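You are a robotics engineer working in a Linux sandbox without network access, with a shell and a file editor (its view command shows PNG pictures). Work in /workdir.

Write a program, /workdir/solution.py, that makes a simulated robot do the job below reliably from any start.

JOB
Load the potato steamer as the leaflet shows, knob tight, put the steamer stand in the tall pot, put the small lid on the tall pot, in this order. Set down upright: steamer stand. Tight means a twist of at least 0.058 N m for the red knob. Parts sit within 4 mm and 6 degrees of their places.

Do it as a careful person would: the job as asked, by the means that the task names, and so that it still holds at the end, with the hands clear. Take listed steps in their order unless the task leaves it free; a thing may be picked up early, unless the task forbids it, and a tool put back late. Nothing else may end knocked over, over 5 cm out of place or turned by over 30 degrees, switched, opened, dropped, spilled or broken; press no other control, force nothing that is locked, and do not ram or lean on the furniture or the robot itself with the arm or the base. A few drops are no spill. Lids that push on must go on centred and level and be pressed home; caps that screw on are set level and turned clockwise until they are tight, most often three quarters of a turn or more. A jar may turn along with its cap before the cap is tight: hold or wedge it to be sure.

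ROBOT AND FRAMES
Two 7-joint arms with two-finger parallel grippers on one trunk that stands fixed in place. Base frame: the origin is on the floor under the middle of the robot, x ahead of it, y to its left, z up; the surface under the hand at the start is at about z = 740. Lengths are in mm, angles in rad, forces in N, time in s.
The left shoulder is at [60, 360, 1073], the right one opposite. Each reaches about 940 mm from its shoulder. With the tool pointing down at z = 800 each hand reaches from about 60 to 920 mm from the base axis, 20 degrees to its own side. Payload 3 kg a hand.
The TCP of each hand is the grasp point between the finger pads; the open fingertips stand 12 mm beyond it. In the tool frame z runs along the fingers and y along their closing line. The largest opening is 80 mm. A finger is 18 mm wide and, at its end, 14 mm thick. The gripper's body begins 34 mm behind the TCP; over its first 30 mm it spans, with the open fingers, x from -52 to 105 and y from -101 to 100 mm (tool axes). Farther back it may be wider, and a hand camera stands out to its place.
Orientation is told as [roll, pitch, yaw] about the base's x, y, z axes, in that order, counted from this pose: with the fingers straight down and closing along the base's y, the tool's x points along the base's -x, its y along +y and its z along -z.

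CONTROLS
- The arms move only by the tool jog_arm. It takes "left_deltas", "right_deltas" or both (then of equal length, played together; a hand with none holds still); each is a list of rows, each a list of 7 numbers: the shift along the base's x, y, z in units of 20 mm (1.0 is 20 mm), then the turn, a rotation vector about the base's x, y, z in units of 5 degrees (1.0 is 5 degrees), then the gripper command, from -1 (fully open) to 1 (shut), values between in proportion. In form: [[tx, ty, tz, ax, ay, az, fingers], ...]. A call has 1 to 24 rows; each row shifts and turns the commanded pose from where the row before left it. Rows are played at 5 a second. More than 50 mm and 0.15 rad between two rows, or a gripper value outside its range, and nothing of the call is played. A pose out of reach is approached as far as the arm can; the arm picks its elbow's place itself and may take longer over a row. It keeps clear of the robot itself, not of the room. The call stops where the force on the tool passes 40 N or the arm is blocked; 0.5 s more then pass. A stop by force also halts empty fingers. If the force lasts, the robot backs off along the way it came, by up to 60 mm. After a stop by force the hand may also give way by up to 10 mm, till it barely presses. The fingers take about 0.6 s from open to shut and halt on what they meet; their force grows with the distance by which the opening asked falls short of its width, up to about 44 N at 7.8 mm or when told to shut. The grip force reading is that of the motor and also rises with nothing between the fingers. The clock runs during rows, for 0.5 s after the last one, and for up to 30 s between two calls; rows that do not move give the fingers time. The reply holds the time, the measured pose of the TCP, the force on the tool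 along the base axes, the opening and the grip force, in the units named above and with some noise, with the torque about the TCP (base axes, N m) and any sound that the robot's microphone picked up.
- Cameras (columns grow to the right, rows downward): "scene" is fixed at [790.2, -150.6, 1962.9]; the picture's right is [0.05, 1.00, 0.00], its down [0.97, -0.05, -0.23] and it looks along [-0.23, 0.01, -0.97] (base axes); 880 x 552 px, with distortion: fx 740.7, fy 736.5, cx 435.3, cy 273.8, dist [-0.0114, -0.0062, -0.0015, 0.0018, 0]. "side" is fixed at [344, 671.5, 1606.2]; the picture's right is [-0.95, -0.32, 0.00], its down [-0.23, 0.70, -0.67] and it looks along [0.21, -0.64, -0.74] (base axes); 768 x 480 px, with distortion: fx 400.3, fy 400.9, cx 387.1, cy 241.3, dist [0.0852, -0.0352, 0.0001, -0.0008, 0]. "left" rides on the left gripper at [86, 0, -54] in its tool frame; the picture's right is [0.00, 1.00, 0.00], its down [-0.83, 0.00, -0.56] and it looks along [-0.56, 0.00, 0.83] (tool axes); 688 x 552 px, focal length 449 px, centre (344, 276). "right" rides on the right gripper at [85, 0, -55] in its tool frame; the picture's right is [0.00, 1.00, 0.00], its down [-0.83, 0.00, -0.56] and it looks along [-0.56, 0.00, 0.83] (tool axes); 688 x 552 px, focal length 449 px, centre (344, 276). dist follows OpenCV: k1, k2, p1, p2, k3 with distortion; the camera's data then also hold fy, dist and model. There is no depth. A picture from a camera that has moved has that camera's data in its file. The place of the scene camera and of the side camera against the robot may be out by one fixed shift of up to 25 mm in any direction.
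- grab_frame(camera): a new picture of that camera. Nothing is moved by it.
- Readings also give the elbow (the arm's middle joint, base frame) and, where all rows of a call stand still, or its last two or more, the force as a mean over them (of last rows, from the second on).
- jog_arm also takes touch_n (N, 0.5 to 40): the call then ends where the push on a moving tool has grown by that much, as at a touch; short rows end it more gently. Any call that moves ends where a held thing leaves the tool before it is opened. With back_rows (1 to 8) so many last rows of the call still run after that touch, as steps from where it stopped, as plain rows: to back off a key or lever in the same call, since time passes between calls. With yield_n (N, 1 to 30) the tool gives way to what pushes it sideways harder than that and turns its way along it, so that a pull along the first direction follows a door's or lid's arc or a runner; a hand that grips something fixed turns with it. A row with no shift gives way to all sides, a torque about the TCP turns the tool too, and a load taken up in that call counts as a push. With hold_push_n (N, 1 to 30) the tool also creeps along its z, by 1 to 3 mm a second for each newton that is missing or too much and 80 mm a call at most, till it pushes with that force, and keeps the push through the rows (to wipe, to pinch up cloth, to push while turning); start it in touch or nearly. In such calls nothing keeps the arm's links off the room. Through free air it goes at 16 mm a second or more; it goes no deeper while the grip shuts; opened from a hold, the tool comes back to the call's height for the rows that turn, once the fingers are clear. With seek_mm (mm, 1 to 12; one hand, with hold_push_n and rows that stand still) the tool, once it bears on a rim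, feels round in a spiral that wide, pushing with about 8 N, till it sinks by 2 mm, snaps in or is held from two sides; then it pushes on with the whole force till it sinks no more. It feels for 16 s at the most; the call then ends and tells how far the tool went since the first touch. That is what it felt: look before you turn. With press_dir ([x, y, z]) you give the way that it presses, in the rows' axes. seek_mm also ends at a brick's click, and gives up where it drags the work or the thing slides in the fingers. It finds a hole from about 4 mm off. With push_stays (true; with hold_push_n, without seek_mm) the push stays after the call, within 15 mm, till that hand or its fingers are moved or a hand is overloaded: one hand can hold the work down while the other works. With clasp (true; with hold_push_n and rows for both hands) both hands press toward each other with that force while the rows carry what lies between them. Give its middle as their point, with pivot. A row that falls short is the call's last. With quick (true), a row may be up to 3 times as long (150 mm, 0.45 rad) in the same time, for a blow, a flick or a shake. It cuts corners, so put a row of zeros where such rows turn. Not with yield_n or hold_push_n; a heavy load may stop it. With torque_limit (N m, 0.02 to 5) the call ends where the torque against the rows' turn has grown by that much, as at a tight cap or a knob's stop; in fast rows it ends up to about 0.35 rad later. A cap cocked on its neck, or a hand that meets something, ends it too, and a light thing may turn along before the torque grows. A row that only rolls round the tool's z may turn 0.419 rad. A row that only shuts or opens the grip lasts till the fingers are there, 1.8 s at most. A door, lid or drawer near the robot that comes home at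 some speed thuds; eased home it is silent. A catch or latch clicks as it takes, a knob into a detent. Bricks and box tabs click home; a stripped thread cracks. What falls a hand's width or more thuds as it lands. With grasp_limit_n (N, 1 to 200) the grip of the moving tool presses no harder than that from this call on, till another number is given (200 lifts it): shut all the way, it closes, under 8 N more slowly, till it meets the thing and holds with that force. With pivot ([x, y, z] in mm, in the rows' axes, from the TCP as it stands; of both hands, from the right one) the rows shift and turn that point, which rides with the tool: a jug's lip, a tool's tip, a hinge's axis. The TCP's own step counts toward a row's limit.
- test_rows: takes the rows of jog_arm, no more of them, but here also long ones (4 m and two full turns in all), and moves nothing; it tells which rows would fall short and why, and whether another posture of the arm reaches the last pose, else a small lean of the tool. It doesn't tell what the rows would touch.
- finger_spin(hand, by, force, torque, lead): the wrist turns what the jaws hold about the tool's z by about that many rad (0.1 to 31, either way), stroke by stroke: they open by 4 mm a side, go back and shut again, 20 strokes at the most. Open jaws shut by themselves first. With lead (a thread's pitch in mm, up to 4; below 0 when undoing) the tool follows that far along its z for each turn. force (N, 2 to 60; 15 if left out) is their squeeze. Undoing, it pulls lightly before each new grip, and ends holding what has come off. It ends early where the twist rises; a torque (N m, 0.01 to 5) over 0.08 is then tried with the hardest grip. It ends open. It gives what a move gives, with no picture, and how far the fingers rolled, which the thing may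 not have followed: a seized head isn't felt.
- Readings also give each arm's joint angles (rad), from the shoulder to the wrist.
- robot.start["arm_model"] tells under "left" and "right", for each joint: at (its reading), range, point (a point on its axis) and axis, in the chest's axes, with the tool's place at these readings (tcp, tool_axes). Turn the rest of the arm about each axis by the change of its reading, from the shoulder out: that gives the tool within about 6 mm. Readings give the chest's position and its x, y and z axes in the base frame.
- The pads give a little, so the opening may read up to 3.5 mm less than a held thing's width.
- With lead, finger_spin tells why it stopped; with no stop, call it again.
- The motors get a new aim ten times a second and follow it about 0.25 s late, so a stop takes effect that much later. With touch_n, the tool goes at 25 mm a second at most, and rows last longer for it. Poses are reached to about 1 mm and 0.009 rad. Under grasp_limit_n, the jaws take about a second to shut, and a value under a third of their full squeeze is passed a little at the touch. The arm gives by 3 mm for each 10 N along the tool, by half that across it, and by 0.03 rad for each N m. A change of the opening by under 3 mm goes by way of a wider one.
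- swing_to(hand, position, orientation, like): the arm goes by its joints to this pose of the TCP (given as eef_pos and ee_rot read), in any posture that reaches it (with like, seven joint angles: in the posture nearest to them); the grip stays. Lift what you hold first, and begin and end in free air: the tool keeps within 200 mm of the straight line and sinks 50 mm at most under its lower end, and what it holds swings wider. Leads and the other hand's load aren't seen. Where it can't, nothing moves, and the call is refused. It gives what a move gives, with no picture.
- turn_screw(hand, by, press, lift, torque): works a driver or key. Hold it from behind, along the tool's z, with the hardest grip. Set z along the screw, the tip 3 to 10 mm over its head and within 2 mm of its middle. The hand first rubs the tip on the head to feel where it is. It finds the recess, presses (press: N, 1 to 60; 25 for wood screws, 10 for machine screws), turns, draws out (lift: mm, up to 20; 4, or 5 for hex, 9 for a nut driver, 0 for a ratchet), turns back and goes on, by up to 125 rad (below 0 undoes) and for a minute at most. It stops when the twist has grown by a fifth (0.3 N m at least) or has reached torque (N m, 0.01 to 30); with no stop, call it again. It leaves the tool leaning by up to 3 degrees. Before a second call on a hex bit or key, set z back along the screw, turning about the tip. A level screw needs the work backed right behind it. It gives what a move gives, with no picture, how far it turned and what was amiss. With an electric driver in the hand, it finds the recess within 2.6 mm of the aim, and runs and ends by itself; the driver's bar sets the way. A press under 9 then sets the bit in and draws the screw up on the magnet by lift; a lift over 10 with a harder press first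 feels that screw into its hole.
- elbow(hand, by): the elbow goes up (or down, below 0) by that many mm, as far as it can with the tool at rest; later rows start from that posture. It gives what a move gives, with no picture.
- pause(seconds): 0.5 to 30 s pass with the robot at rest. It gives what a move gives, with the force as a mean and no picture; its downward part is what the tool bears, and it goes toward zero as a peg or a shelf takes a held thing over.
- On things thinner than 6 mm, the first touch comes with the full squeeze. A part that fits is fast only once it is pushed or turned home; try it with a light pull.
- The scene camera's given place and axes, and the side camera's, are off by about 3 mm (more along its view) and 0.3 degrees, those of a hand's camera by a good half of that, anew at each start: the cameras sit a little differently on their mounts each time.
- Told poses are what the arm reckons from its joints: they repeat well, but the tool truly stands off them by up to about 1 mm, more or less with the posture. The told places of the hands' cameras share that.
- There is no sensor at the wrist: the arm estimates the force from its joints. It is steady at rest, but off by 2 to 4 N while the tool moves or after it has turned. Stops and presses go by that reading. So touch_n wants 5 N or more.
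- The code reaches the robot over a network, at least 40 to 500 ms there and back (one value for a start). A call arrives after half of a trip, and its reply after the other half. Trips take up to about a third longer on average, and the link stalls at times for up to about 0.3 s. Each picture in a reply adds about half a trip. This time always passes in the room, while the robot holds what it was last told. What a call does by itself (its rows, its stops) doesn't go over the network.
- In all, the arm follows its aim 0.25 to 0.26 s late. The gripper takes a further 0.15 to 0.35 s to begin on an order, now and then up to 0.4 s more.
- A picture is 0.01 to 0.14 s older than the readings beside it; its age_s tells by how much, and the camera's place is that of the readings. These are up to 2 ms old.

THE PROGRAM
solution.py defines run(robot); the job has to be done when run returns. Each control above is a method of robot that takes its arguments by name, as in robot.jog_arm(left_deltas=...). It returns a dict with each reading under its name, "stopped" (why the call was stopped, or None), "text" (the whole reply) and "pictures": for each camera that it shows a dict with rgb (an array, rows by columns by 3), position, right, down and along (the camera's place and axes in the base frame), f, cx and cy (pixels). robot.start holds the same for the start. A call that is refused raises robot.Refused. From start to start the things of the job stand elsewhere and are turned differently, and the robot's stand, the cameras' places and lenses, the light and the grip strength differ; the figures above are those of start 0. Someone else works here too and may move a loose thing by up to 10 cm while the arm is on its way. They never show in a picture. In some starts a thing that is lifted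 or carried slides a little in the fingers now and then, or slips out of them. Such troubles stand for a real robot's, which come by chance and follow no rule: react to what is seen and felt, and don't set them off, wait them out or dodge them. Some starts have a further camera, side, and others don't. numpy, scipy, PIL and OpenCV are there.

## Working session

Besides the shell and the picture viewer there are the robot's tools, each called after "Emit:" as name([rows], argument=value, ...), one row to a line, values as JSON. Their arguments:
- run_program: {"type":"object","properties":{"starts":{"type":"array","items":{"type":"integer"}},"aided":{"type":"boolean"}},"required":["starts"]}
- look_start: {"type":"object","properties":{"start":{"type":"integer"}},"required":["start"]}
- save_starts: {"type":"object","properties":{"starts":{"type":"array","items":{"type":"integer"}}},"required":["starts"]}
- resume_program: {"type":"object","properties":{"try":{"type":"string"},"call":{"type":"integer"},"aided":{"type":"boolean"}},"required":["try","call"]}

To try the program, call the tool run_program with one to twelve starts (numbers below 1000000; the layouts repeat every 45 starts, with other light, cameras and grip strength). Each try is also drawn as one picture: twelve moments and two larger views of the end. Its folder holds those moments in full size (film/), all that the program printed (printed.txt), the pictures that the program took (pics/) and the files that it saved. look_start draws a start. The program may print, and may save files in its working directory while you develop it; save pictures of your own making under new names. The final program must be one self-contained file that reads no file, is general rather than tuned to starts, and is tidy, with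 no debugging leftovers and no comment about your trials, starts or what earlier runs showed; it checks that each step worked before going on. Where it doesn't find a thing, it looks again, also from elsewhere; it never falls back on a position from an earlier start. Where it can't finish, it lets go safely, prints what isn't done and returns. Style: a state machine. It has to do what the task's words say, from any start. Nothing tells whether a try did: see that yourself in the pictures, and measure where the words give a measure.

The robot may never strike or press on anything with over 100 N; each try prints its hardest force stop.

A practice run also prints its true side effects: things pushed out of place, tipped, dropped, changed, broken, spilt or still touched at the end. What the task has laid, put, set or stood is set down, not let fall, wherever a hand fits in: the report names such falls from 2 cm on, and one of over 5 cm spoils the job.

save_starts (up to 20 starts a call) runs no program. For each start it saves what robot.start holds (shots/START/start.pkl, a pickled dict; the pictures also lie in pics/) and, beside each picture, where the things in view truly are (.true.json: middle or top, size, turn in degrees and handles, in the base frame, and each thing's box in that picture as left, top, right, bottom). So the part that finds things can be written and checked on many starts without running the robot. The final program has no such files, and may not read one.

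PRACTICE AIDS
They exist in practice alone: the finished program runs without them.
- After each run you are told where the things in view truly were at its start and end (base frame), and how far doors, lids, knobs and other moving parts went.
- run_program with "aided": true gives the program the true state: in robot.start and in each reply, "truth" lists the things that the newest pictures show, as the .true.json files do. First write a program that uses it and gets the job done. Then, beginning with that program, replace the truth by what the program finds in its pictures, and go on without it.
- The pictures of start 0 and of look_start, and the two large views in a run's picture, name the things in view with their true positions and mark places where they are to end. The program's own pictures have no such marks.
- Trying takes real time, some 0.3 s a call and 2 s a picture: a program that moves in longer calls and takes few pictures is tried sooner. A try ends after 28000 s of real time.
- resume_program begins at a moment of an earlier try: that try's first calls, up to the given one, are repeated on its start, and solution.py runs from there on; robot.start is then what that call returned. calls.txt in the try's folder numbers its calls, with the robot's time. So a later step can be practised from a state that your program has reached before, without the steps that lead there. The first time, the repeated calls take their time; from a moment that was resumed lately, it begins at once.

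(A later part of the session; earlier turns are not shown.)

Emit:
run_program(starts=[3,7,27,14,15,16,17,18,19,20], aided=true)

```text
start 3: the program ran to its end; ended at 861 s after 451 calls; force stops 0; side effects: none; picture: runs/019_start3/film.png
truly, at the start (base frame, mm): steamer stand middle [701.0, -54.0, 819.0], turned -86.0 degrees; steaming plate middle [589.0, 306.0, 765.0], turned -88.0 degrees; scrubbed potato middle [596.0, -206.0, 758.0], turned -115.0 degrees; scrubbed potato middle [507.0, -216.0, 754.0], turned 47.0 degrees; scrubbed potato middle [568.0, -30.0, 754.0], turned 41.0 degrees; steaming plate middle [597.0, 136.0, 765.0], turned -88.0 degrees; scrubbed potato middle [508.0, -25.0, 754.0], turned -172.0 degrees; scrubbed potato middle [552.0, -285.0, 758.0], turned -154.0 degrees; scrubbed potato middle [593.0, -101.0, 754.0], turned -91.0 degrees; steaming plate middle [758.0, 322.0, 765.0], turned -176.0 degrees; scrubbed potato middle [545.0, -413.0, 754.0], turned -60.0 degrees; scrubbed potato middle [826.0, -69.0, 754.0], turned 162.0 degrees; scrubbed potato middle [614.0, -337.0, 754.0], turned -58.0 degrees; red knob middle [799.0, 161.0, 757.0], turned -147.0 degrees; tall pot middle [721.0, -516.0, 824.0], turned -179.0 degrees; small lid middle [820.0, -240.0, 771.0], turned -90.0 degrees
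truly, at the end (base frame, mm): steamer stand middle [721.0, -516.0, 823.0], turned -102.0 degrees; steaming plate middle [720.0, -516.0, 827.0], turned -42.0 degrees; scrubbed potato middle [748.0, -484.0, 823.0], turned -52.0 degrees; scrubbed potato middle [677.0, -510.0, 823.0], turned 162.0 degrees; scrubbed potato middle [678.0, -506.0, 781.0], turned -34.0 degrees; steaming plate middle [721.0, -516.0, 785.0], turned -43.0 degrees; scrubbed potato middle [678.0, -509.0, 865.0], turned 171.0 degrees; scrubbed potato middle [734.0, -557.0, 864.0], turned 170.0 degrees; scrubbed potato middle [750.0, -483.0, 780.0], turned -61.0 degrees; steaming plate middle [721.0, -516.0, 869.0], turned -43.0 degrees; scrubbed potato middle [731.0, -557.0, 781.0], turned -114.0 degrees; scrubbed potato middle [748.0, -484.0, 864.0], turned -22.0 degrees; red knob middle [721.0, -516.0, 903.0], turned 167.0 degrees; tall pot middle [721.0, -516.0, 824.0], turned -179.0 degrees; small lid middle [720.0, -517.0, 932.0], turned -90.0 degrees
Could not tighten the knob: stopped in row 2 (left hand): the held thing left the tool; the commanded pose is now the measured one.
The knob is tight, with a twist of about 0.20 N m.
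The steamer is loaded and in the pot, and the lid is on.

start 7: the program ran to its end; ended at 1045 s after 548 calls; force stops 0; side effects: none; picture: runs/019_start7/film.png
truly, at the start (base frame, mm): steamer stand middle [736.0, 26.0, 819.0], turned -79.0 degrees; steaming plate middle [610.0, 365.0, 765.0], turned -90.0 degrees; scrubbed potato middle [522.0, -46.0, 754.0], turned -81.0 degrees; scrubbed potato middle [509.0, -203.0, 754.0], turned 148.0 degrees; scrubbed potato middle [507.0, -306.0, 754.0], turned 91.0 degrees; steaming plate middle [610.0, 195.0, 765.0], turned -90.0 degrees; scrubbed potato middle [576.0, 52.0, 754.0], turned -38.0 degrees; scrubbed potato middle [514.0, 42.0, 754.0], turned 12.0 degrees; scrubbed potato middle [569.0, -236.0, 758.0], turned 101.0 degrees; steaming plate middle [770.0, 365.0, 765.0], turned -90.0 degrees; scrubbed potato middle [783.0, -342.0, 754.0], turned -176.0 degrees; scrubbed potato middle [835.0, 7.0, 754.0], turned 93.0 degrees; scrubbed potato middle [627.0, -34.0, 754.0], turned -103.0 degrees; red knob middle [744.0, 152.0, 757.0], turned -17.0 degrees; tall pot middle [641.0, -457.0, 824.0], turned -2.0 degrees; small lid middle [820.0, -190.0, 771.0], turned -90.0 degrees
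truly, at the end (base frame, mm): steamer stand middle [640.0, -456.0, 823.0], turned -57.0 degrees; steaming plate middle [640.0, -455.0, 827.0], turned -10.0 degrees; scrubbed potato middle [598.0, -468.0, 864.0], turned 24.0 degrees; scrubbed potato middle [649.0, -416.0, 864.0], turned 164.0 degrees; scrubbed potato middle [672.0, -483.0, 780.0], turned 20.0 degrees; steaming plate middle [639.0, -455.0, 785.0], turned -12.0 degrees; scrubbed potato middle [646.0, -410.0, 781.0], turned 30.0 degrees; scrubbed potato middle [674.0, -482.0, 864.0], turned -68.0 degrees; scrubbed potato middle [673.0, -481.0, 823.0], turned -28.0 degrees; steaming plate middle [640.0, -456.0, 869.0], turned -132.0 degrees; scrubbed potato middle [603.0, -471.0, 823.0], turned -103.0 degrees; scrubbed potato middle [595.0, -468.0, 781.0], turned 53.0 degrees; scrubbed potato middle [650.0, -412.0, 823.0], turned -84.0 degrees; red knob middle [640.0, -456.0, 903.0], turned 146.0 degrees; tall pot middle [641.0, -457.0, 824.0], turned -2.0 degrees; small lid middle [640.0, -458.0, 932.0], turned -60.0 degrees
Could not take a potato: the looks at the potato disagree.
The knob is tight, with a twist of about 0.14 N m.
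The steamer is loaded and in the pot, and the lid is on.

start 27: the program ran to its end; ended at 881 s after 457 calls; force stops 0; side effects: none; picture: runs/019_start27/film.png
truly, at the start (base frame, mm): steamer stand middle [760.0, 66.0, 819.0], turned -130.0 degrees; steaming plate middle [611.0, 429.0, 765.0], turned -92.0 degrees; scrubbed potato middle [691.0, -224.0, 754.0], turned 11.0 degrees; scrubbed potato middle [545.0, -173.0, 758.0], turned 124.0 degrees; scrubbed potato middle [604.0, 82.0, 754.0], turned 122.0 degrees; steaming plate middle [607.0, 259.0, 765.0], turned -92.0 degrees; scrubbed potato middle [569.0, 23.0, 754.0], turned 10.0 degrees; scrubbed potato middle [581.0, -318.0, 754.0], turned 53.0 degrees; scrubbed potato middle [584.0, -236.0, 754.0], turned -101.0 degrees; steaming plate middle [771.0, 425.0, 765.0], turned -92.0 degrees; scrubbed potato middle [507.0, 34.0, 754.0], turned 30.0 degrees; scrubbed potato middle [658.0, -67.0, 758.0], turned -48.0 degrees; scrubbed potato middle [505.0, -238.0, 754.0], turned -145.0 degrees; red knob middle [533.0, 115.0, 753.0], turned -173.0 degrees; tall pot middle [760.0, -413.0, 824.0], turned -169.0 degrees; small lid middle [820.0, -140.0, 771.0], turned -90.0 degrees
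truly, at the end (base frame, mm): steamer stand middle [762.0, -411.0, 823.0], turned -135.0 degrees; steaming plate middle [761.0, -411.0, 869.0], turned -34.0 degrees; scrubbed potato middle [787.0, -375.0, 865.0], turned 88.0 degrees; scrubbed potato middle [788.0, -377.0, 823.0], turned -159.0 degrees; scrubbed potato middle [787.0, -376.0, 781.0], turned 165.0 degrees; steaming plate middle [762.0, -411.0, 785.0], turned -36.0 degrees; scrubbed potato middle [781.0, -448.0, 780.0], turned -73.0 degrees; scrubbed potato middle [720.0, -405.0, 781.0], turned 100.0 degrees; scrubbed potato middle [779.0, -448.0, 864.0], turned -154.0 degrees; steaming plate middle [761.0, -411.0, 827.0], turned -154.0 degrees; scrubbed potato middle [720.0, -408.0, 864.0], turned -105.0 degrees; scrubbed potato middle [783.0, -450.0, 822.0], turned -106.0 degrees; scrubbed potato middle [719.0, -408.0, 823.0], turned -8.0 degrees; red knob middle [762.0, -411.0, 903.0], turned 155.0 degrees; tall pot middle [760.0, -413.0, 824.0], turned -169.0 degrees; small lid middle [759.0, -412.0, 932.0], turned -80.0 degrees
The knob is tight, with a twist of about 0.32 N m.
The steamer is loaded and in the pot, and the lid is on.

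start 14: the program ran to its end; ended at 861 s after 448 calls; force stops 0; side effects: none; picture: runs/019_start14/film.png
truly, at the start (base frame, mm): steamer stand middle [565.0, 87.0, 819.0], turned -91.0 degrees; steaming plate middle [476.0, 452.0, 765.0], turned -94.0 degrees; scrubbed potato middle [367.0, 118.0, 754.0], turned 58.0 degrees; scrubbed potato middle [338.0, -145.0, 754.0], turned -124.0 degrees; scrubbed potato middle [373.0, -288.0, 754.0], turned -137.0 degrees; steaming plate middle [503.0, 259.0, 765.0], turned -17.0 degrees; scrubbed potato middle [363.0, -14.0, 754.0], turned 154.0 degrees; scrubbed potato middle [460.0, -125.0, 758.0], turned -82.0 degrees; scrubbed potato middle [425.0, -187.0, 758.0], turned 115.0 degrees; steaming plate middle [635.0, 441.0, 765.0], turned -94.0 degrees; scrubbed potato middle [456.0, 74.0, 754.0], turned 173.0 degrees; scrubbed potato middle [512.0, -125.0, 758.0], turned 59.0 degrees; scrubbed potato middle [517.0, -65.0, 758.0], turned 18.0 degrees; red knob middle [683.0, 4.0, 753.0], turned -169.0 degrees; tall pot middle [558.0, -404.0, 824.0], turned -87.0 degrees; small lid middle [670.0, -140.0, 771.0], turned -90.0 degrees
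truly, at the end (base frame, mm): steamer stand middle [555.0, -404.0, 823.0], turned -120.0 degrees; steaming plate middle [555.0, -404.0, 869.0], turned -177.0 degrees; scrubbed potato middle [557.0, -448.0, 823.0], turned 35.0 degrees; scrubbed potato middle [590.0, -377.0, 822.0], turned -144.0 degrees; scrubbed potato middle [517.0, -387.0, 781.0], turned -74.0 degrees; steaming plate middle [555.0, -404.0, 785.0], turned -57.0 degrees; scrubbed potato middle [592.0, -382.0, 864.0], turned 145.0 degrees; scrubbed potato middle [517.0, -386.0, 864.0], turned -112.0 degrees; scrubbed potato middle [517.0, -385.0, 822.0], turned 135.0 degrees; steaming plate middle [555.0, -404.0, 827.0], turned -176.0 degrees; scrubbed potato middle [559.0, -448.0, 781.0], turned 156.0 degrees; scrubbed potato middle [557.0, -447.0, 864.0], turned 18.0 degrees; scrubbed potato middle [589.0, -378.0, 781.0], turned -9.0 degrees; red knob middle [555.0, -404.0, 903.0], turned -172.0 degrees; tall pot middle [558.0, -404.0, 824.0], turned -87.0 degrees; small lid middle [557.0, -404.0, 932.0], turned -90.0 degrees
Could not take a plate: the fingers shut to 0 mm, not 18 mm.
The knob is tight, with a twist of about 0.29 N m.
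The steamer is loaded and in the pot, and the lid is on.

start 15: the program ran to its end; ended at 855 s after 490 calls; force stops 0; side effects: none; picture: runs/019_start15/film.png
truly, at the start (base frame, mm): steamer stand middle [646.0, 47.0, 819.0], turned -97.0 degrees; steaming plate middle [552.0, 420.0, 765.0], turned -87.0 degrees; scrubbed potato middle [497.0, -99.0, 758.0], turned -31.0 degrees; scrubbed potato middle [558.0, -187.0, 758.0], turned -120.0 degrees; scrubbed potato middle [497.0, -190.0, 758.0], turned -116.0 degrees; steaming plate middle [642.0, 230.0, 765.0], turned -2.0 degrees; scrubbed potato middle [507.0, 15.0, 754.0], turned 35.0 degrees; scrubbed potato middle [560.0, -124.0, 758.0], turned -82.0 degrees; scrubbed potato middle [775.0, 79.0, 754.0], turned -31.0 degrees; steaming plate middle [712.0, 428.0, 765.0], turned -87.0 degrees; scrubbed potato middle [460.0, 92.0, 754.0], turned 68.0 degrees; scrubbed potato middle [612.0, -125.0, 758.0], turned 59.0 degrees; scrubbed potato middle [612.0, -177.0, 758.0], turned 106.0 degrees; red knob middle [542.0, 108.0, 753.0], turned -153.0 degrees; tall pot middle [647.0, -399.0, 824.0], turned 59.0 degrees; small lid middle [770.0, -140.0, 771.0], turned -90.0 degrees
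truly, at the end (base frame, mm): steamer stand middle [648.0, -400.0, 823.0], turned -121.0 degrees; steaming plate middle [647.0, -399.0, 827.0], turned -55.0 degrees; scrubbed potato middle [680.0, -375.0, 822.0], turned -49.0 degrees; scrubbed potato middle [608.0, -382.0, 822.0], turned -82.0 degrees; scrubbed potato middle [654.0, -442.0, 864.0], turned -135.0 degrees; steaming plate middle [647.0, -400.0, 785.0], turned -56.0 degrees; scrubbed potato middle [606.0, -383.0, 864.0], turned -6.0 degrees; scrubbed potato middle [649.0, -441.0, 822.0], turned -114.0 degrees; scrubbed potato middle [650.0, -442.0, 781.0], turned -5.0 degrees; steaming plate middle [647.0, -400.0, 869.0], turned -173.0 degrees; scrubbed potato middle [679.0, -374.0, 864.0], turned 51.0 degrees; scrubbed potato middle [682.0, -377.0, 780.0], turned 44.0 degrees; scrubbed potato middle [608.0, -381.0, 780.0], turned 142.0 degrees; red knob middle [648.0, -400.0, 903.0], turned -30.0 degrees; tall pot middle [647.0, -399.0, 824.0], turned 59.0 degrees; small lid middle [646.0, -399.0, 932.0], turned -90.0 degrees
Could not take a plate: the fingers shut to 0 mm, not 18 mm.
The knob is tight, with a twist of about 0.30 N m.
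The steamer is loaded and in the pot, and the lid is on.

start 16: the program ran to its end; ended at 774 s after 410 calls; force stops 0; side effects: none; picture: runs/019_start16/film.png
truly, at the start (base frame, mm): steamer stand middle [587.0, -2.0, 819.0], turned -92.0 degrees; steaming plate middle [482.0, 370.0, 765.0], turned -84.0 degrees; scrubbed potato middle [416.0, -29.0, 754.0], turned -117.0 degrees; scrubbed potato middle [397.0, -121.0, 754.0], turned 68.0 degrees; scrubbed potato middle [407.0, -324.0, 754.0], turned -81.0 degrees; steaming plate middle [500.0, 194.0, 765.0], turned -90.0 degrees; scrubbed potato middle [481.0, 42.0, 754.0], turned -82.0 degrees; scrubbed potato middle [510.0, -174.0, 758.0], turned -82.0 degrees; scrubbed potato middle [475.0, -39.0, 754.0], turned 16.0 degrees; steaming plate middle [663.0, 430.0, 765.0], turned -97.0 degrees; scrubbed potato middle [568.0, -159.0, 758.0], turned -3.0 degrees; scrubbed potato middle [727.0, -25.0, 754.0], turned 35.0 degrees; scrubbed potato middle [567.0, -283.0, 754.0], turned 8.0 degrees; red knob middle [673.0, 122.0, 757.0], turned -85.0 degrees; tall pot middle [618.0, -474.0, 824.0], turned 169.0 degrees; small lid middle [720.0, -190.0, 771.0], turned -90.0 degrees
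truly, at the end (base frame, mm): steamer stand middle [617.0, -474.0, 823.0], turned -119.0 degrees; steaming plate middle [617.0, -474.0, 827.0], turned -52.0 degrees; scrubbed potato middle [625.0, -519.0, 823.0], turned -155.0 degrees; scrubbed potato middle [575.0, -455.0, 865.0], turned 40.0 degrees; scrubbed potato middle [651.0, -448.0, 823.0], turned -38.0 degrees; steaming plate middle [617.0, -474.0, 785.0], turned -54.0 degrees; scrubbed potato middle [578.0, -456.0, 781.0], turned -78.0 degrees; scrubbed potato middle [621.0, -518.0, 864.0], turned -109.0 degrees; scrubbed potato middle [650.0, -446.0, 781.0], turned 27.0 degrees; steaming plate middle [617.0, -475.0, 869.0], turned -174.0 degrees; scrubbed potato middle [576.0, -457.0, 823.0], turned 8.0 degrees; scrubbed potato middle [620.0, -514.0, 780.0], turned -9.0 degrees; scrubbed potato middle [651.0, -452.0, 864.0], turned 0.0 degrees; red knob middle [617.0, -474.0, 903.0], turned -131.0 degrees; tall pot middle [618.0, -474.0, 824.0], turned 169.0 degrees; small lid middle [617.0, -474.0, 932.0], turned -89.0 degrees
The knob is tight, with a twist of about 0.23 N m.
The steamer is loaded and in the pot, and the lid is on.

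start 17: the program ran to its end; ended at 842 s after 429 calls; force stops 0; side effects: none; picture: runs/019_start17/film.png
truly, at the start (base frame, mm): steamer stand middle [575.0, 0.0, 819.0], turned -84.0 degrees; steaming plate middle [513.0, 374.0, 765.0], turned -94.0 degrees; scrubbed potato middle [474.0, 49.0, 754.0], turned -176.0 degrees; scrubbed potato middle [421.0, -42.0, 754.0], turned -178.0 degrees; scrubbed potato middle [458.0, -227.0, 758.0], turned -176.0 degrees; steaming plate middle [501.0, 204.0, 765.0], turned -94.0 degrees; scrubbed potato middle [720.0, -58.0, 754.0], turned -153.0 degrees; scrubbed potato middle [407.0, -151.0, 754.0], turned -140.0 degrees; scrubbed potato middle [731.0, -346.0, 754.0], turned -10.0 degrees; steaming plate middle [672.0, 362.0, 765.0], turned -94.0 degrees; scrubbed potato middle [494.0, -173.0, 758.0], turned -77.0 degrees; scrubbed potato middle [562.0, -175.0, 758.0], turned 59.0 degrees; scrubbed potato middle [562.0, -227.0, 758.0], turned 106.0 degrees; red knob middle [633.0, 220.0, 757.0], turned -46.0 degrees; tall pot middle [592.0, -470.0, 824.0], turned 3.0 degrees; small lid middle [738.0, -194.0, 771.0], turned -88.0 degrees
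truly, at the end (base frame, mm): steamer stand middle [590.0, -471.0, 823.0], turned -115.0 degrees; steaming plate middle [591.0, -471.0, 869.0], turned -65.0 degrees; scrubbed potato middle [556.0, -448.0, 780.0], turned -179.0 degrees; scrubbed potato middle [588.0, -514.0, 822.0], turned 153.0 degrees; scrubbed potato middle [630.0, -455.0, 864.0], turned -154.0 degrees; steaming plate middle [591.0, -471.0, 785.0], turned -66.0 degrees; scrubbed potato middle [587.0, -518.0, 781.0], turned -165.0 degrees; scrubbed potato middle [587.0, -515.0, 864.0], turned -162.0 degrees; scrubbed potato middle [558.0, -443.0, 865.0], turned -50.0 degrees; steaming plate middle [591.0, -471.0, 827.0], turned 175.0 degrees; scrubbed potato middle [557.0, -444.0, 822.0], turned -39.0 degrees; scrubbed potato middle [630.0, -455.0, 780.0], turned 0.0 degrees; scrubbed potato middle [627.0, -452.0, 822.0], turned 72.0 degrees; red knob middle [590.0, -471.0, 903.0], turned -113.0 degrees; tall pot middle [592.0, -470.0, 824.0], turned 3.0 degrees; small lid middle [590.0, -470.0, 932.0], turned -86.0 degrees
The knob is tight, with a twist of about 0.28 N m.
The steamer is loaded and in the pot, and the lid is on.

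start 18: the program ran to its end; ended at 797 s after 459 calls; force stops 0; side effects: none; picture: runs/019_start18/film.png
truly, at the start (base frame, mm): steamer stand middle [545.0, 10.0, 819.0], turned -90.0 degrees; steaming plate middle [463.0, 376.0, 765.0], turned -91.0 degrees; scrubbed potato middle [438.0, -41.0, 754.0], turned 128.0 degrees; scrubbed potato middle [361.0, -82.0, 754.0], turned -173.0 degrees; scrubbed potato middle [359.0, -326.0, 754.0], turned 67.0 degrees; steaming plate middle [460.0, 206.0, 765.0], turned -91.0 degrees; scrubbed potato middle [529.0, -236.0, 758.0], turned -102.0 degrees; scrubbed potato middle [374.0, 54.0, 754.0], turned -171.0 degrees; scrubbed potato middle [443.0, 28.0, 754.0], turned -142.0 degrees; steaming plate middle [638.0, 314.0, 765.0], turned 93.0 degrees; scrubbed potato middle [512.0, -123.0, 758.0], turned 12.0 degrees; scrubbed potato middle [685.0, -44.0, 754.0], turned 97.0 degrees; scrubbed potato middle [470.0, -279.0, 754.0], turned 149.0 degrees; red knob middle [689.0, 18.0, 753.0], turned -30.0 degrees; tall pot middle [531.0, -469.0, 824.0], turned 19.0 degrees; small lid middle [670.0, -190.0, 771.0], turned -90.0 degrees
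truly, at the end (base frame, mm): steamer stand middle [533.0, -469.0, 823.0], turned -115.0 degrees; steaming plate middle [533.0, -468.0, 869.0], turned -170.0 degrees; scrubbed potato middle [495.0, -455.0, 823.0], turned 94.0 degrees; scrubbed potato middle [539.0, -512.0, 864.0], turned 163.0 degrees; scrubbed potato middle [563.0, -438.0, 781.0], turned 42.0 degrees; steaming plate middle [533.0, -469.0, 785.0], turned -169.0 degrees; scrubbed potato middle [492.0, -453.0, 864.0], turned -124.0 degrees; scrubbed potato middle [564.0, -443.0, 823.0], turned 163.0 degrees; scrubbed potato middle [494.0, -457.0, 781.0], turned -164.0 degrees; steaming plate middle [533.0, -468.0, 827.0], turned 71.0 degrees; scrubbed potato middle [540.0, -509.0, 823.0], turned 18.0 degrees; scrubbed potato middle [540.0, -512.0, 781.0], turned 78.0 degrees; scrubbed potato middle [567.0, -439.0, 864.0], turned 132.0 degrees; red knob middle [533.0, -469.0, 903.0], turned 152.0 degrees; tall pot middle [532.0, -469.0, 824.0], turned 19.0 degrees; small lid middle [531.0, -467.0, 932.0], turned -90.0 degrees
The knob is tight, with a twist of about 0.14 N m.
The steamer is loaded and in the pot, and the lid is on.

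start 19: the program ran to its end; ended at 795 s after 441 calls; force stops 0; side effects: none; picture: runs/019_start19/film.png
truly, at the start (base frame, mm): steamer stand middle [671.0, 7.0, 819.0], turned -77.0 degrees; steaming plate middle [560.0, 365.0, 765.0], turned -90.0 degrees; scrubbed potato middle [577.0, -107.0, 758.0], turned -7.0 degrees; scrubbed potato middle [511.0, -175.0, 758.0], turned 136.0 degrees; scrubbed potato middle [524.0, 24.0, 754.0], turned 25.0 degrees; steaming plate middle [560.0, 195.0, 765.0], turned -90.0 degrees; scrubbed potato middle [547.0, -45.0, 754.0], turned 50.0 degrees; scrubbed potato middle [563.0, -176.0, 758.0], turned -83.0 degrees; scrubbed potato middle [514.0, -240.0, 758.0], turned -116.0 degrees; steaming plate middle [738.0, 319.0, 765.0], turned 94.0 degrees; scrubbed potato middle [464.0, -14.0, 754.0], turned 39.0 degrees; scrubbed potato middle [588.0, -239.0, 758.0], turned 32.0 degrees; scrubbed potato middle [472.0, -301.0, 754.0], turned -8.0 degrees; red knob middle [680.0, 173.0, 757.0], turned -62.0 degrees; tall pot middle [667.0, -435.0, 824.0], turned -69.0 degrees; small lid middle [770.0, -190.0, 771.0], turned -90.0 degrees
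truly, at the end (base frame, mm): steamer stand middle [666.0, -434.0, 823.0], turned -108.0 degrees; steaming plate middle [666.0, -434.0, 869.0], turned -57.0 degrees; scrubbed potato middle [700.0, -412.0, 781.0], turned 70.0 degrees; scrubbed potato middle [669.0, -479.0, 822.0], turned 32.0 degrees; scrubbed potato middle [628.0, -415.0, 780.0], turned 14.0 degrees; steaming plate middle [666.0, -434.0, 785.0], turned -60.0 degrees; scrubbed potato middle [665.0, -479.0, 781.0], turned 7.0 degrees; scrubbed potato middle [706.0, -411.0, 823.0], turned -115.0 degrees; scrubbed potato middle [628.0, -413.0, 864.0], turned -85.0 degrees; steaming plate middle [666.0, -434.0, 827.0], turned 62.0 degrees; scrubbed potato middle [703.0, -412.0, 864.0], turned 45.0 degrees; scrubbed potato middle [626.0, -412.0, 823.0], turned 45.0 degrees; scrubbed potato middle [672.0, -477.0, 865.0], turned -104.0 degrees; red knob middle [666.0, -434.0, 903.0], turned -133.0 degrees; tall pot middle [667.0, -435.0, 824.0], turned -69.0 degrees; small lid middle [665.0, -435.0, 932.0], turned -89.0 degrees
The knob is tight, with a twist of about 0.16 N m.
The steamer is loaded and in the pot, and the lid is on.

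start 20: the program ran to its end; ended at 995 s after 611 calls; force stops 0; side effects: none; picture: runs/019_start20/film.png
truly, at the start (base frame, mm): steamer stand middle [671.0, 52.0, 819.0], turned -85.0 degrees; steaming plate middle [540.0, 417.0, 766.0], turned -10.0 degrees; scrubbed potato middle [493.0, -97.0, 758.0], turned -158.0 degrees; scrubbed potato middle [608.0, -186.0, 758.0], turned 43.0 degrees; scrubbed potato middle [508.0, -177.0, 758.0], turned -176.0 degrees; steaming plate middle [569.0, 228.0, 765.0], turned -86.0 degrees; scrubbed potato middle [463.0, -285.0, 754.0], turned -93.0 degrees; scrubbed potato middle [560.0, -125.0, 758.0], turned -82.0 degrees; scrubbed potato middle [779.0, 68.0, 754.0], turned 71.0 degrees; steaming plate middle [740.0, 373.0, 766.0], turned -76.0 degrees; scrubbed potato middle [477.0, -3.0, 754.0], turned 44.0 degrees; scrubbed potato middle [548.0, 9.0, 754.0], turned -116.0 degrees; scrubbed potato middle [546.0, 92.0, 754.0], turned 71.0 degrees; red knob middle [773.0, 11.0, 753.0], turned 106.0 degrees; tall pot middle [608.0, -395.0, 824.0], turned -7.0 degrees; small lid middle [770.0, -140.0, 771.0], turned -90.0 degrees
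truly, at the end (base frame, mm): steamer stand middle [614.0, -398.0, 823.0], turned -97.0 degrees; steaming plate middle [613.0, -398.0, 869.0], turned -42.0 degrees; scrubbed potato middle [642.0, -365.0, 864.0], turned -170.0 degrees; scrubbed potato middle [570.0, -388.0, 823.0], turned 110.0 degrees; scrubbed potato middle [643.0, -365.0, 822.0], turned 164.0 degrees; steaming plate middle [614.0, -398.0, 785.0], turned -44.0 degrees; scrubbed potato middle [570.0, -385.0, 781.0], turned 26.0 degrees; scrubbed potato middle [572.0, -387.0, 864.0], turned -138.0 degrees; scrubbed potato middle [625.0, -440.0, 781.0], turned 119.0 degrees; steaming plate middle [613.0, -398.0, 827.0], turned 76.0 degrees; scrubbed potato middle [627.0, -436.0, 864.0], turned -40.0 degrees; scrubbed potato middle [627.0, -440.0, 822.0], turned -130.0 degrees; scrubbed potato middle [645.0, -368.0, 780.0], turned 65.0 degrees; red knob middle [614.0, -398.0, 903.0], turned -138.0 degrees; tall pot middle [615.0, -398.0, 824.0], turned -7.0 degrees; small lid middle [770.0, -201.0, 771.0], turned -90.0 degrees
The knob is tight, with a twist of about 0.20 N m.
Could not take the lid: the fingers met something beside the lid.
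Could not take the lid: the lid is not where it was expected.
Could not take the lid: the fingers shut to 0 mm, not 39 mm.
Could not take the lid: the lid is not where it was expected.
Could not take the lid: the fingers shut to 0 mm, not 39 mm.
Could not take the lid: the lid is not where it was expected.
Not done: lid not on the pot.
```

```bash
cd /workdir && ls && wc -l dev/p*.py && cat ctx.sh lg.sh && sh ctx.sh 019_start20 6 4
```

```text
__pycache__
ctx.sh
dev
ed.py
lg.sh
lib.py
mk.sh
pics
resume.py
runs
shots
solution.py
start0
v
  101 dev/p1_head.py
  424 dev/p2_vision.py
  355 dev/p3_plan.py
  741 dev/p4_job.py
  105 dev/p9_debug.py
    2 dev/p9_resume.py
 1728 total
# ctx.sh run nbefore maxcount : log lines before each setback
grep -v "truth\| look \|SETBACK\|stock" /workdir/runs/$1/log.txt | grep -B${2:-3} -m${3:-2} '!!' | sed -e 's/array(//g; s/np.float64//g; s/  */ /g; s/stopped in row.*was asked.*/TOUCH/; s/ F \[[^]]*\] [-0-9.]* gap/ g/' | cut -c1-${4:-250}
# lg.sh run from to : log between robot times
awk -v a=$2 -v b=$3 '$1>=a && $1<=b' /workdir/runs/$1/log.txt | sed -e 's/array(//g; s/np.float64//g; s/  */ /g; s/stopped in row.*was asked.*/TOUCH/' | cut -c1-${4:-210}
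 763.5 == TAKE_LID (3, 0, True, True)
 766.0 move r 8 [ 770.9 -138.8 955.9 -0.1 0.4 -0.2] g 61.4 0.0 [18 43 -1 72 1 66 17] 
 766.8 move r 1 [ 770.5 -139.3 929.5 0.3 -0.1 -0.2] g 61.4 0.0 [18 44 -1 74 1 62 17] 
 767.8 find_lid [ 771.2 -139.7 739.3] [([ 769.3, -139.5, 740.7]), 0.85, (0.0), (0.3), 'err', [-0.7, 0.5]))]
 769.4 move r 3 [ 769.4 -138.7 822.8 -0.2 -0.1 0.3] g 61.4 0.2 [18 53 -1 75 1 52 17] 
 770.7 feel r 5 [ 769.6 -139.7 813.6 -0.4 -0.1 0.3] g 61.4 0.2 [18 54 -1 75 1 52 17] TOUCH
 770.7 !! the fingers met something beside the lid
--
 796.3 == TAKE_LID (3, 0, True, True)
 805.2 move l 10 [ 371.1 560.5 1199. -0.1 -0.3 29.9] g 79.9 0.0 [-15 -36 -13 133 -8 82 5] 
 808.3 move r 8 [ 613.1 -401.2 1091.9 -0.3 -0.2 -0.1] g 61.4 0.1 [ 4 0 -8 115 0 64 -4] 
 809.3 find_lid [ 610.7 -402.7 901.4] []
 810.7 move r 3 [ 623.1 -401.6 1156.7 0. 20.1 0. ] g 61.4 0.1 [ 4 15 -9 84 1 102 -5] 
 811.8 find_lid [ 610.7 -402.7 901.4] []
 811.8 !! the lid is not where it was expected
--
 854.5 move r 2 [ 629.7 -408.7 1156.3 0.2 20. -30. ] g 61.4 0.1 [ 0 15 -9 84 10 100 21] 
 855.5 find_lid [ 617.7 -402.9 900.5] [([ 619. , -400.6, 900.4]), 0.62, (-0.3), (0.8), 'err', [-151. , -199.6]))]
 856.8 move r 2 [ 619.7 -401.2 1090.4 -0.1 19.9 -29.7] g 61.4 0.1 [ 1 13 -8 96 9 89 20] 
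 858.3 move r 4 [ 619.1 -400.8 981.4 -0.1 19.8 -30.2] g 61.4 0.0 [ 1 18 -8 106 10 75 19] 
 859.9 feel r 5 [ 619.3 -400.8 961. 0.1 20.3 -30. ] g 61.4 0.0 [ 0 20 -8 106 11 73 18] 
 861.4 grip r 2 [ 619.3 -400.9 960.9 0.1 20.2 -30. ] g 0.0 15.3 [ 0 20 -8 106 11 73 18] 
 861.4 !! the fingers shut to 0 mm, not 39 mm
--
 886.8 == TAKE_LID (3, 0, True, True)
 894.6 move l 10 [ 368.9 560.8 1199.1 -0.4 0. 29.9] g 79.9 0.0 [-19 -35 -10 133 -6 82 3] 
 896.8 move r 8 [ 611.3 -399.2 1090.9 0.5 0. -30. ] g 62.2 0.1 [ 3 0 -8 116 1 64 25] 
 897.8 find_lid [ 610.7 -401.3 901.3] []
 899.4 move r 3 [ 621.3 -405.9 1157.7 -0.3 20. -30. ] g 62.2 0.0 [ 0 13 -9 86 9 99 21] 
 900.5 find_lid [ 610.7 -401.3 901.3] []
 900.5 !! the lid is not where it was expected
```

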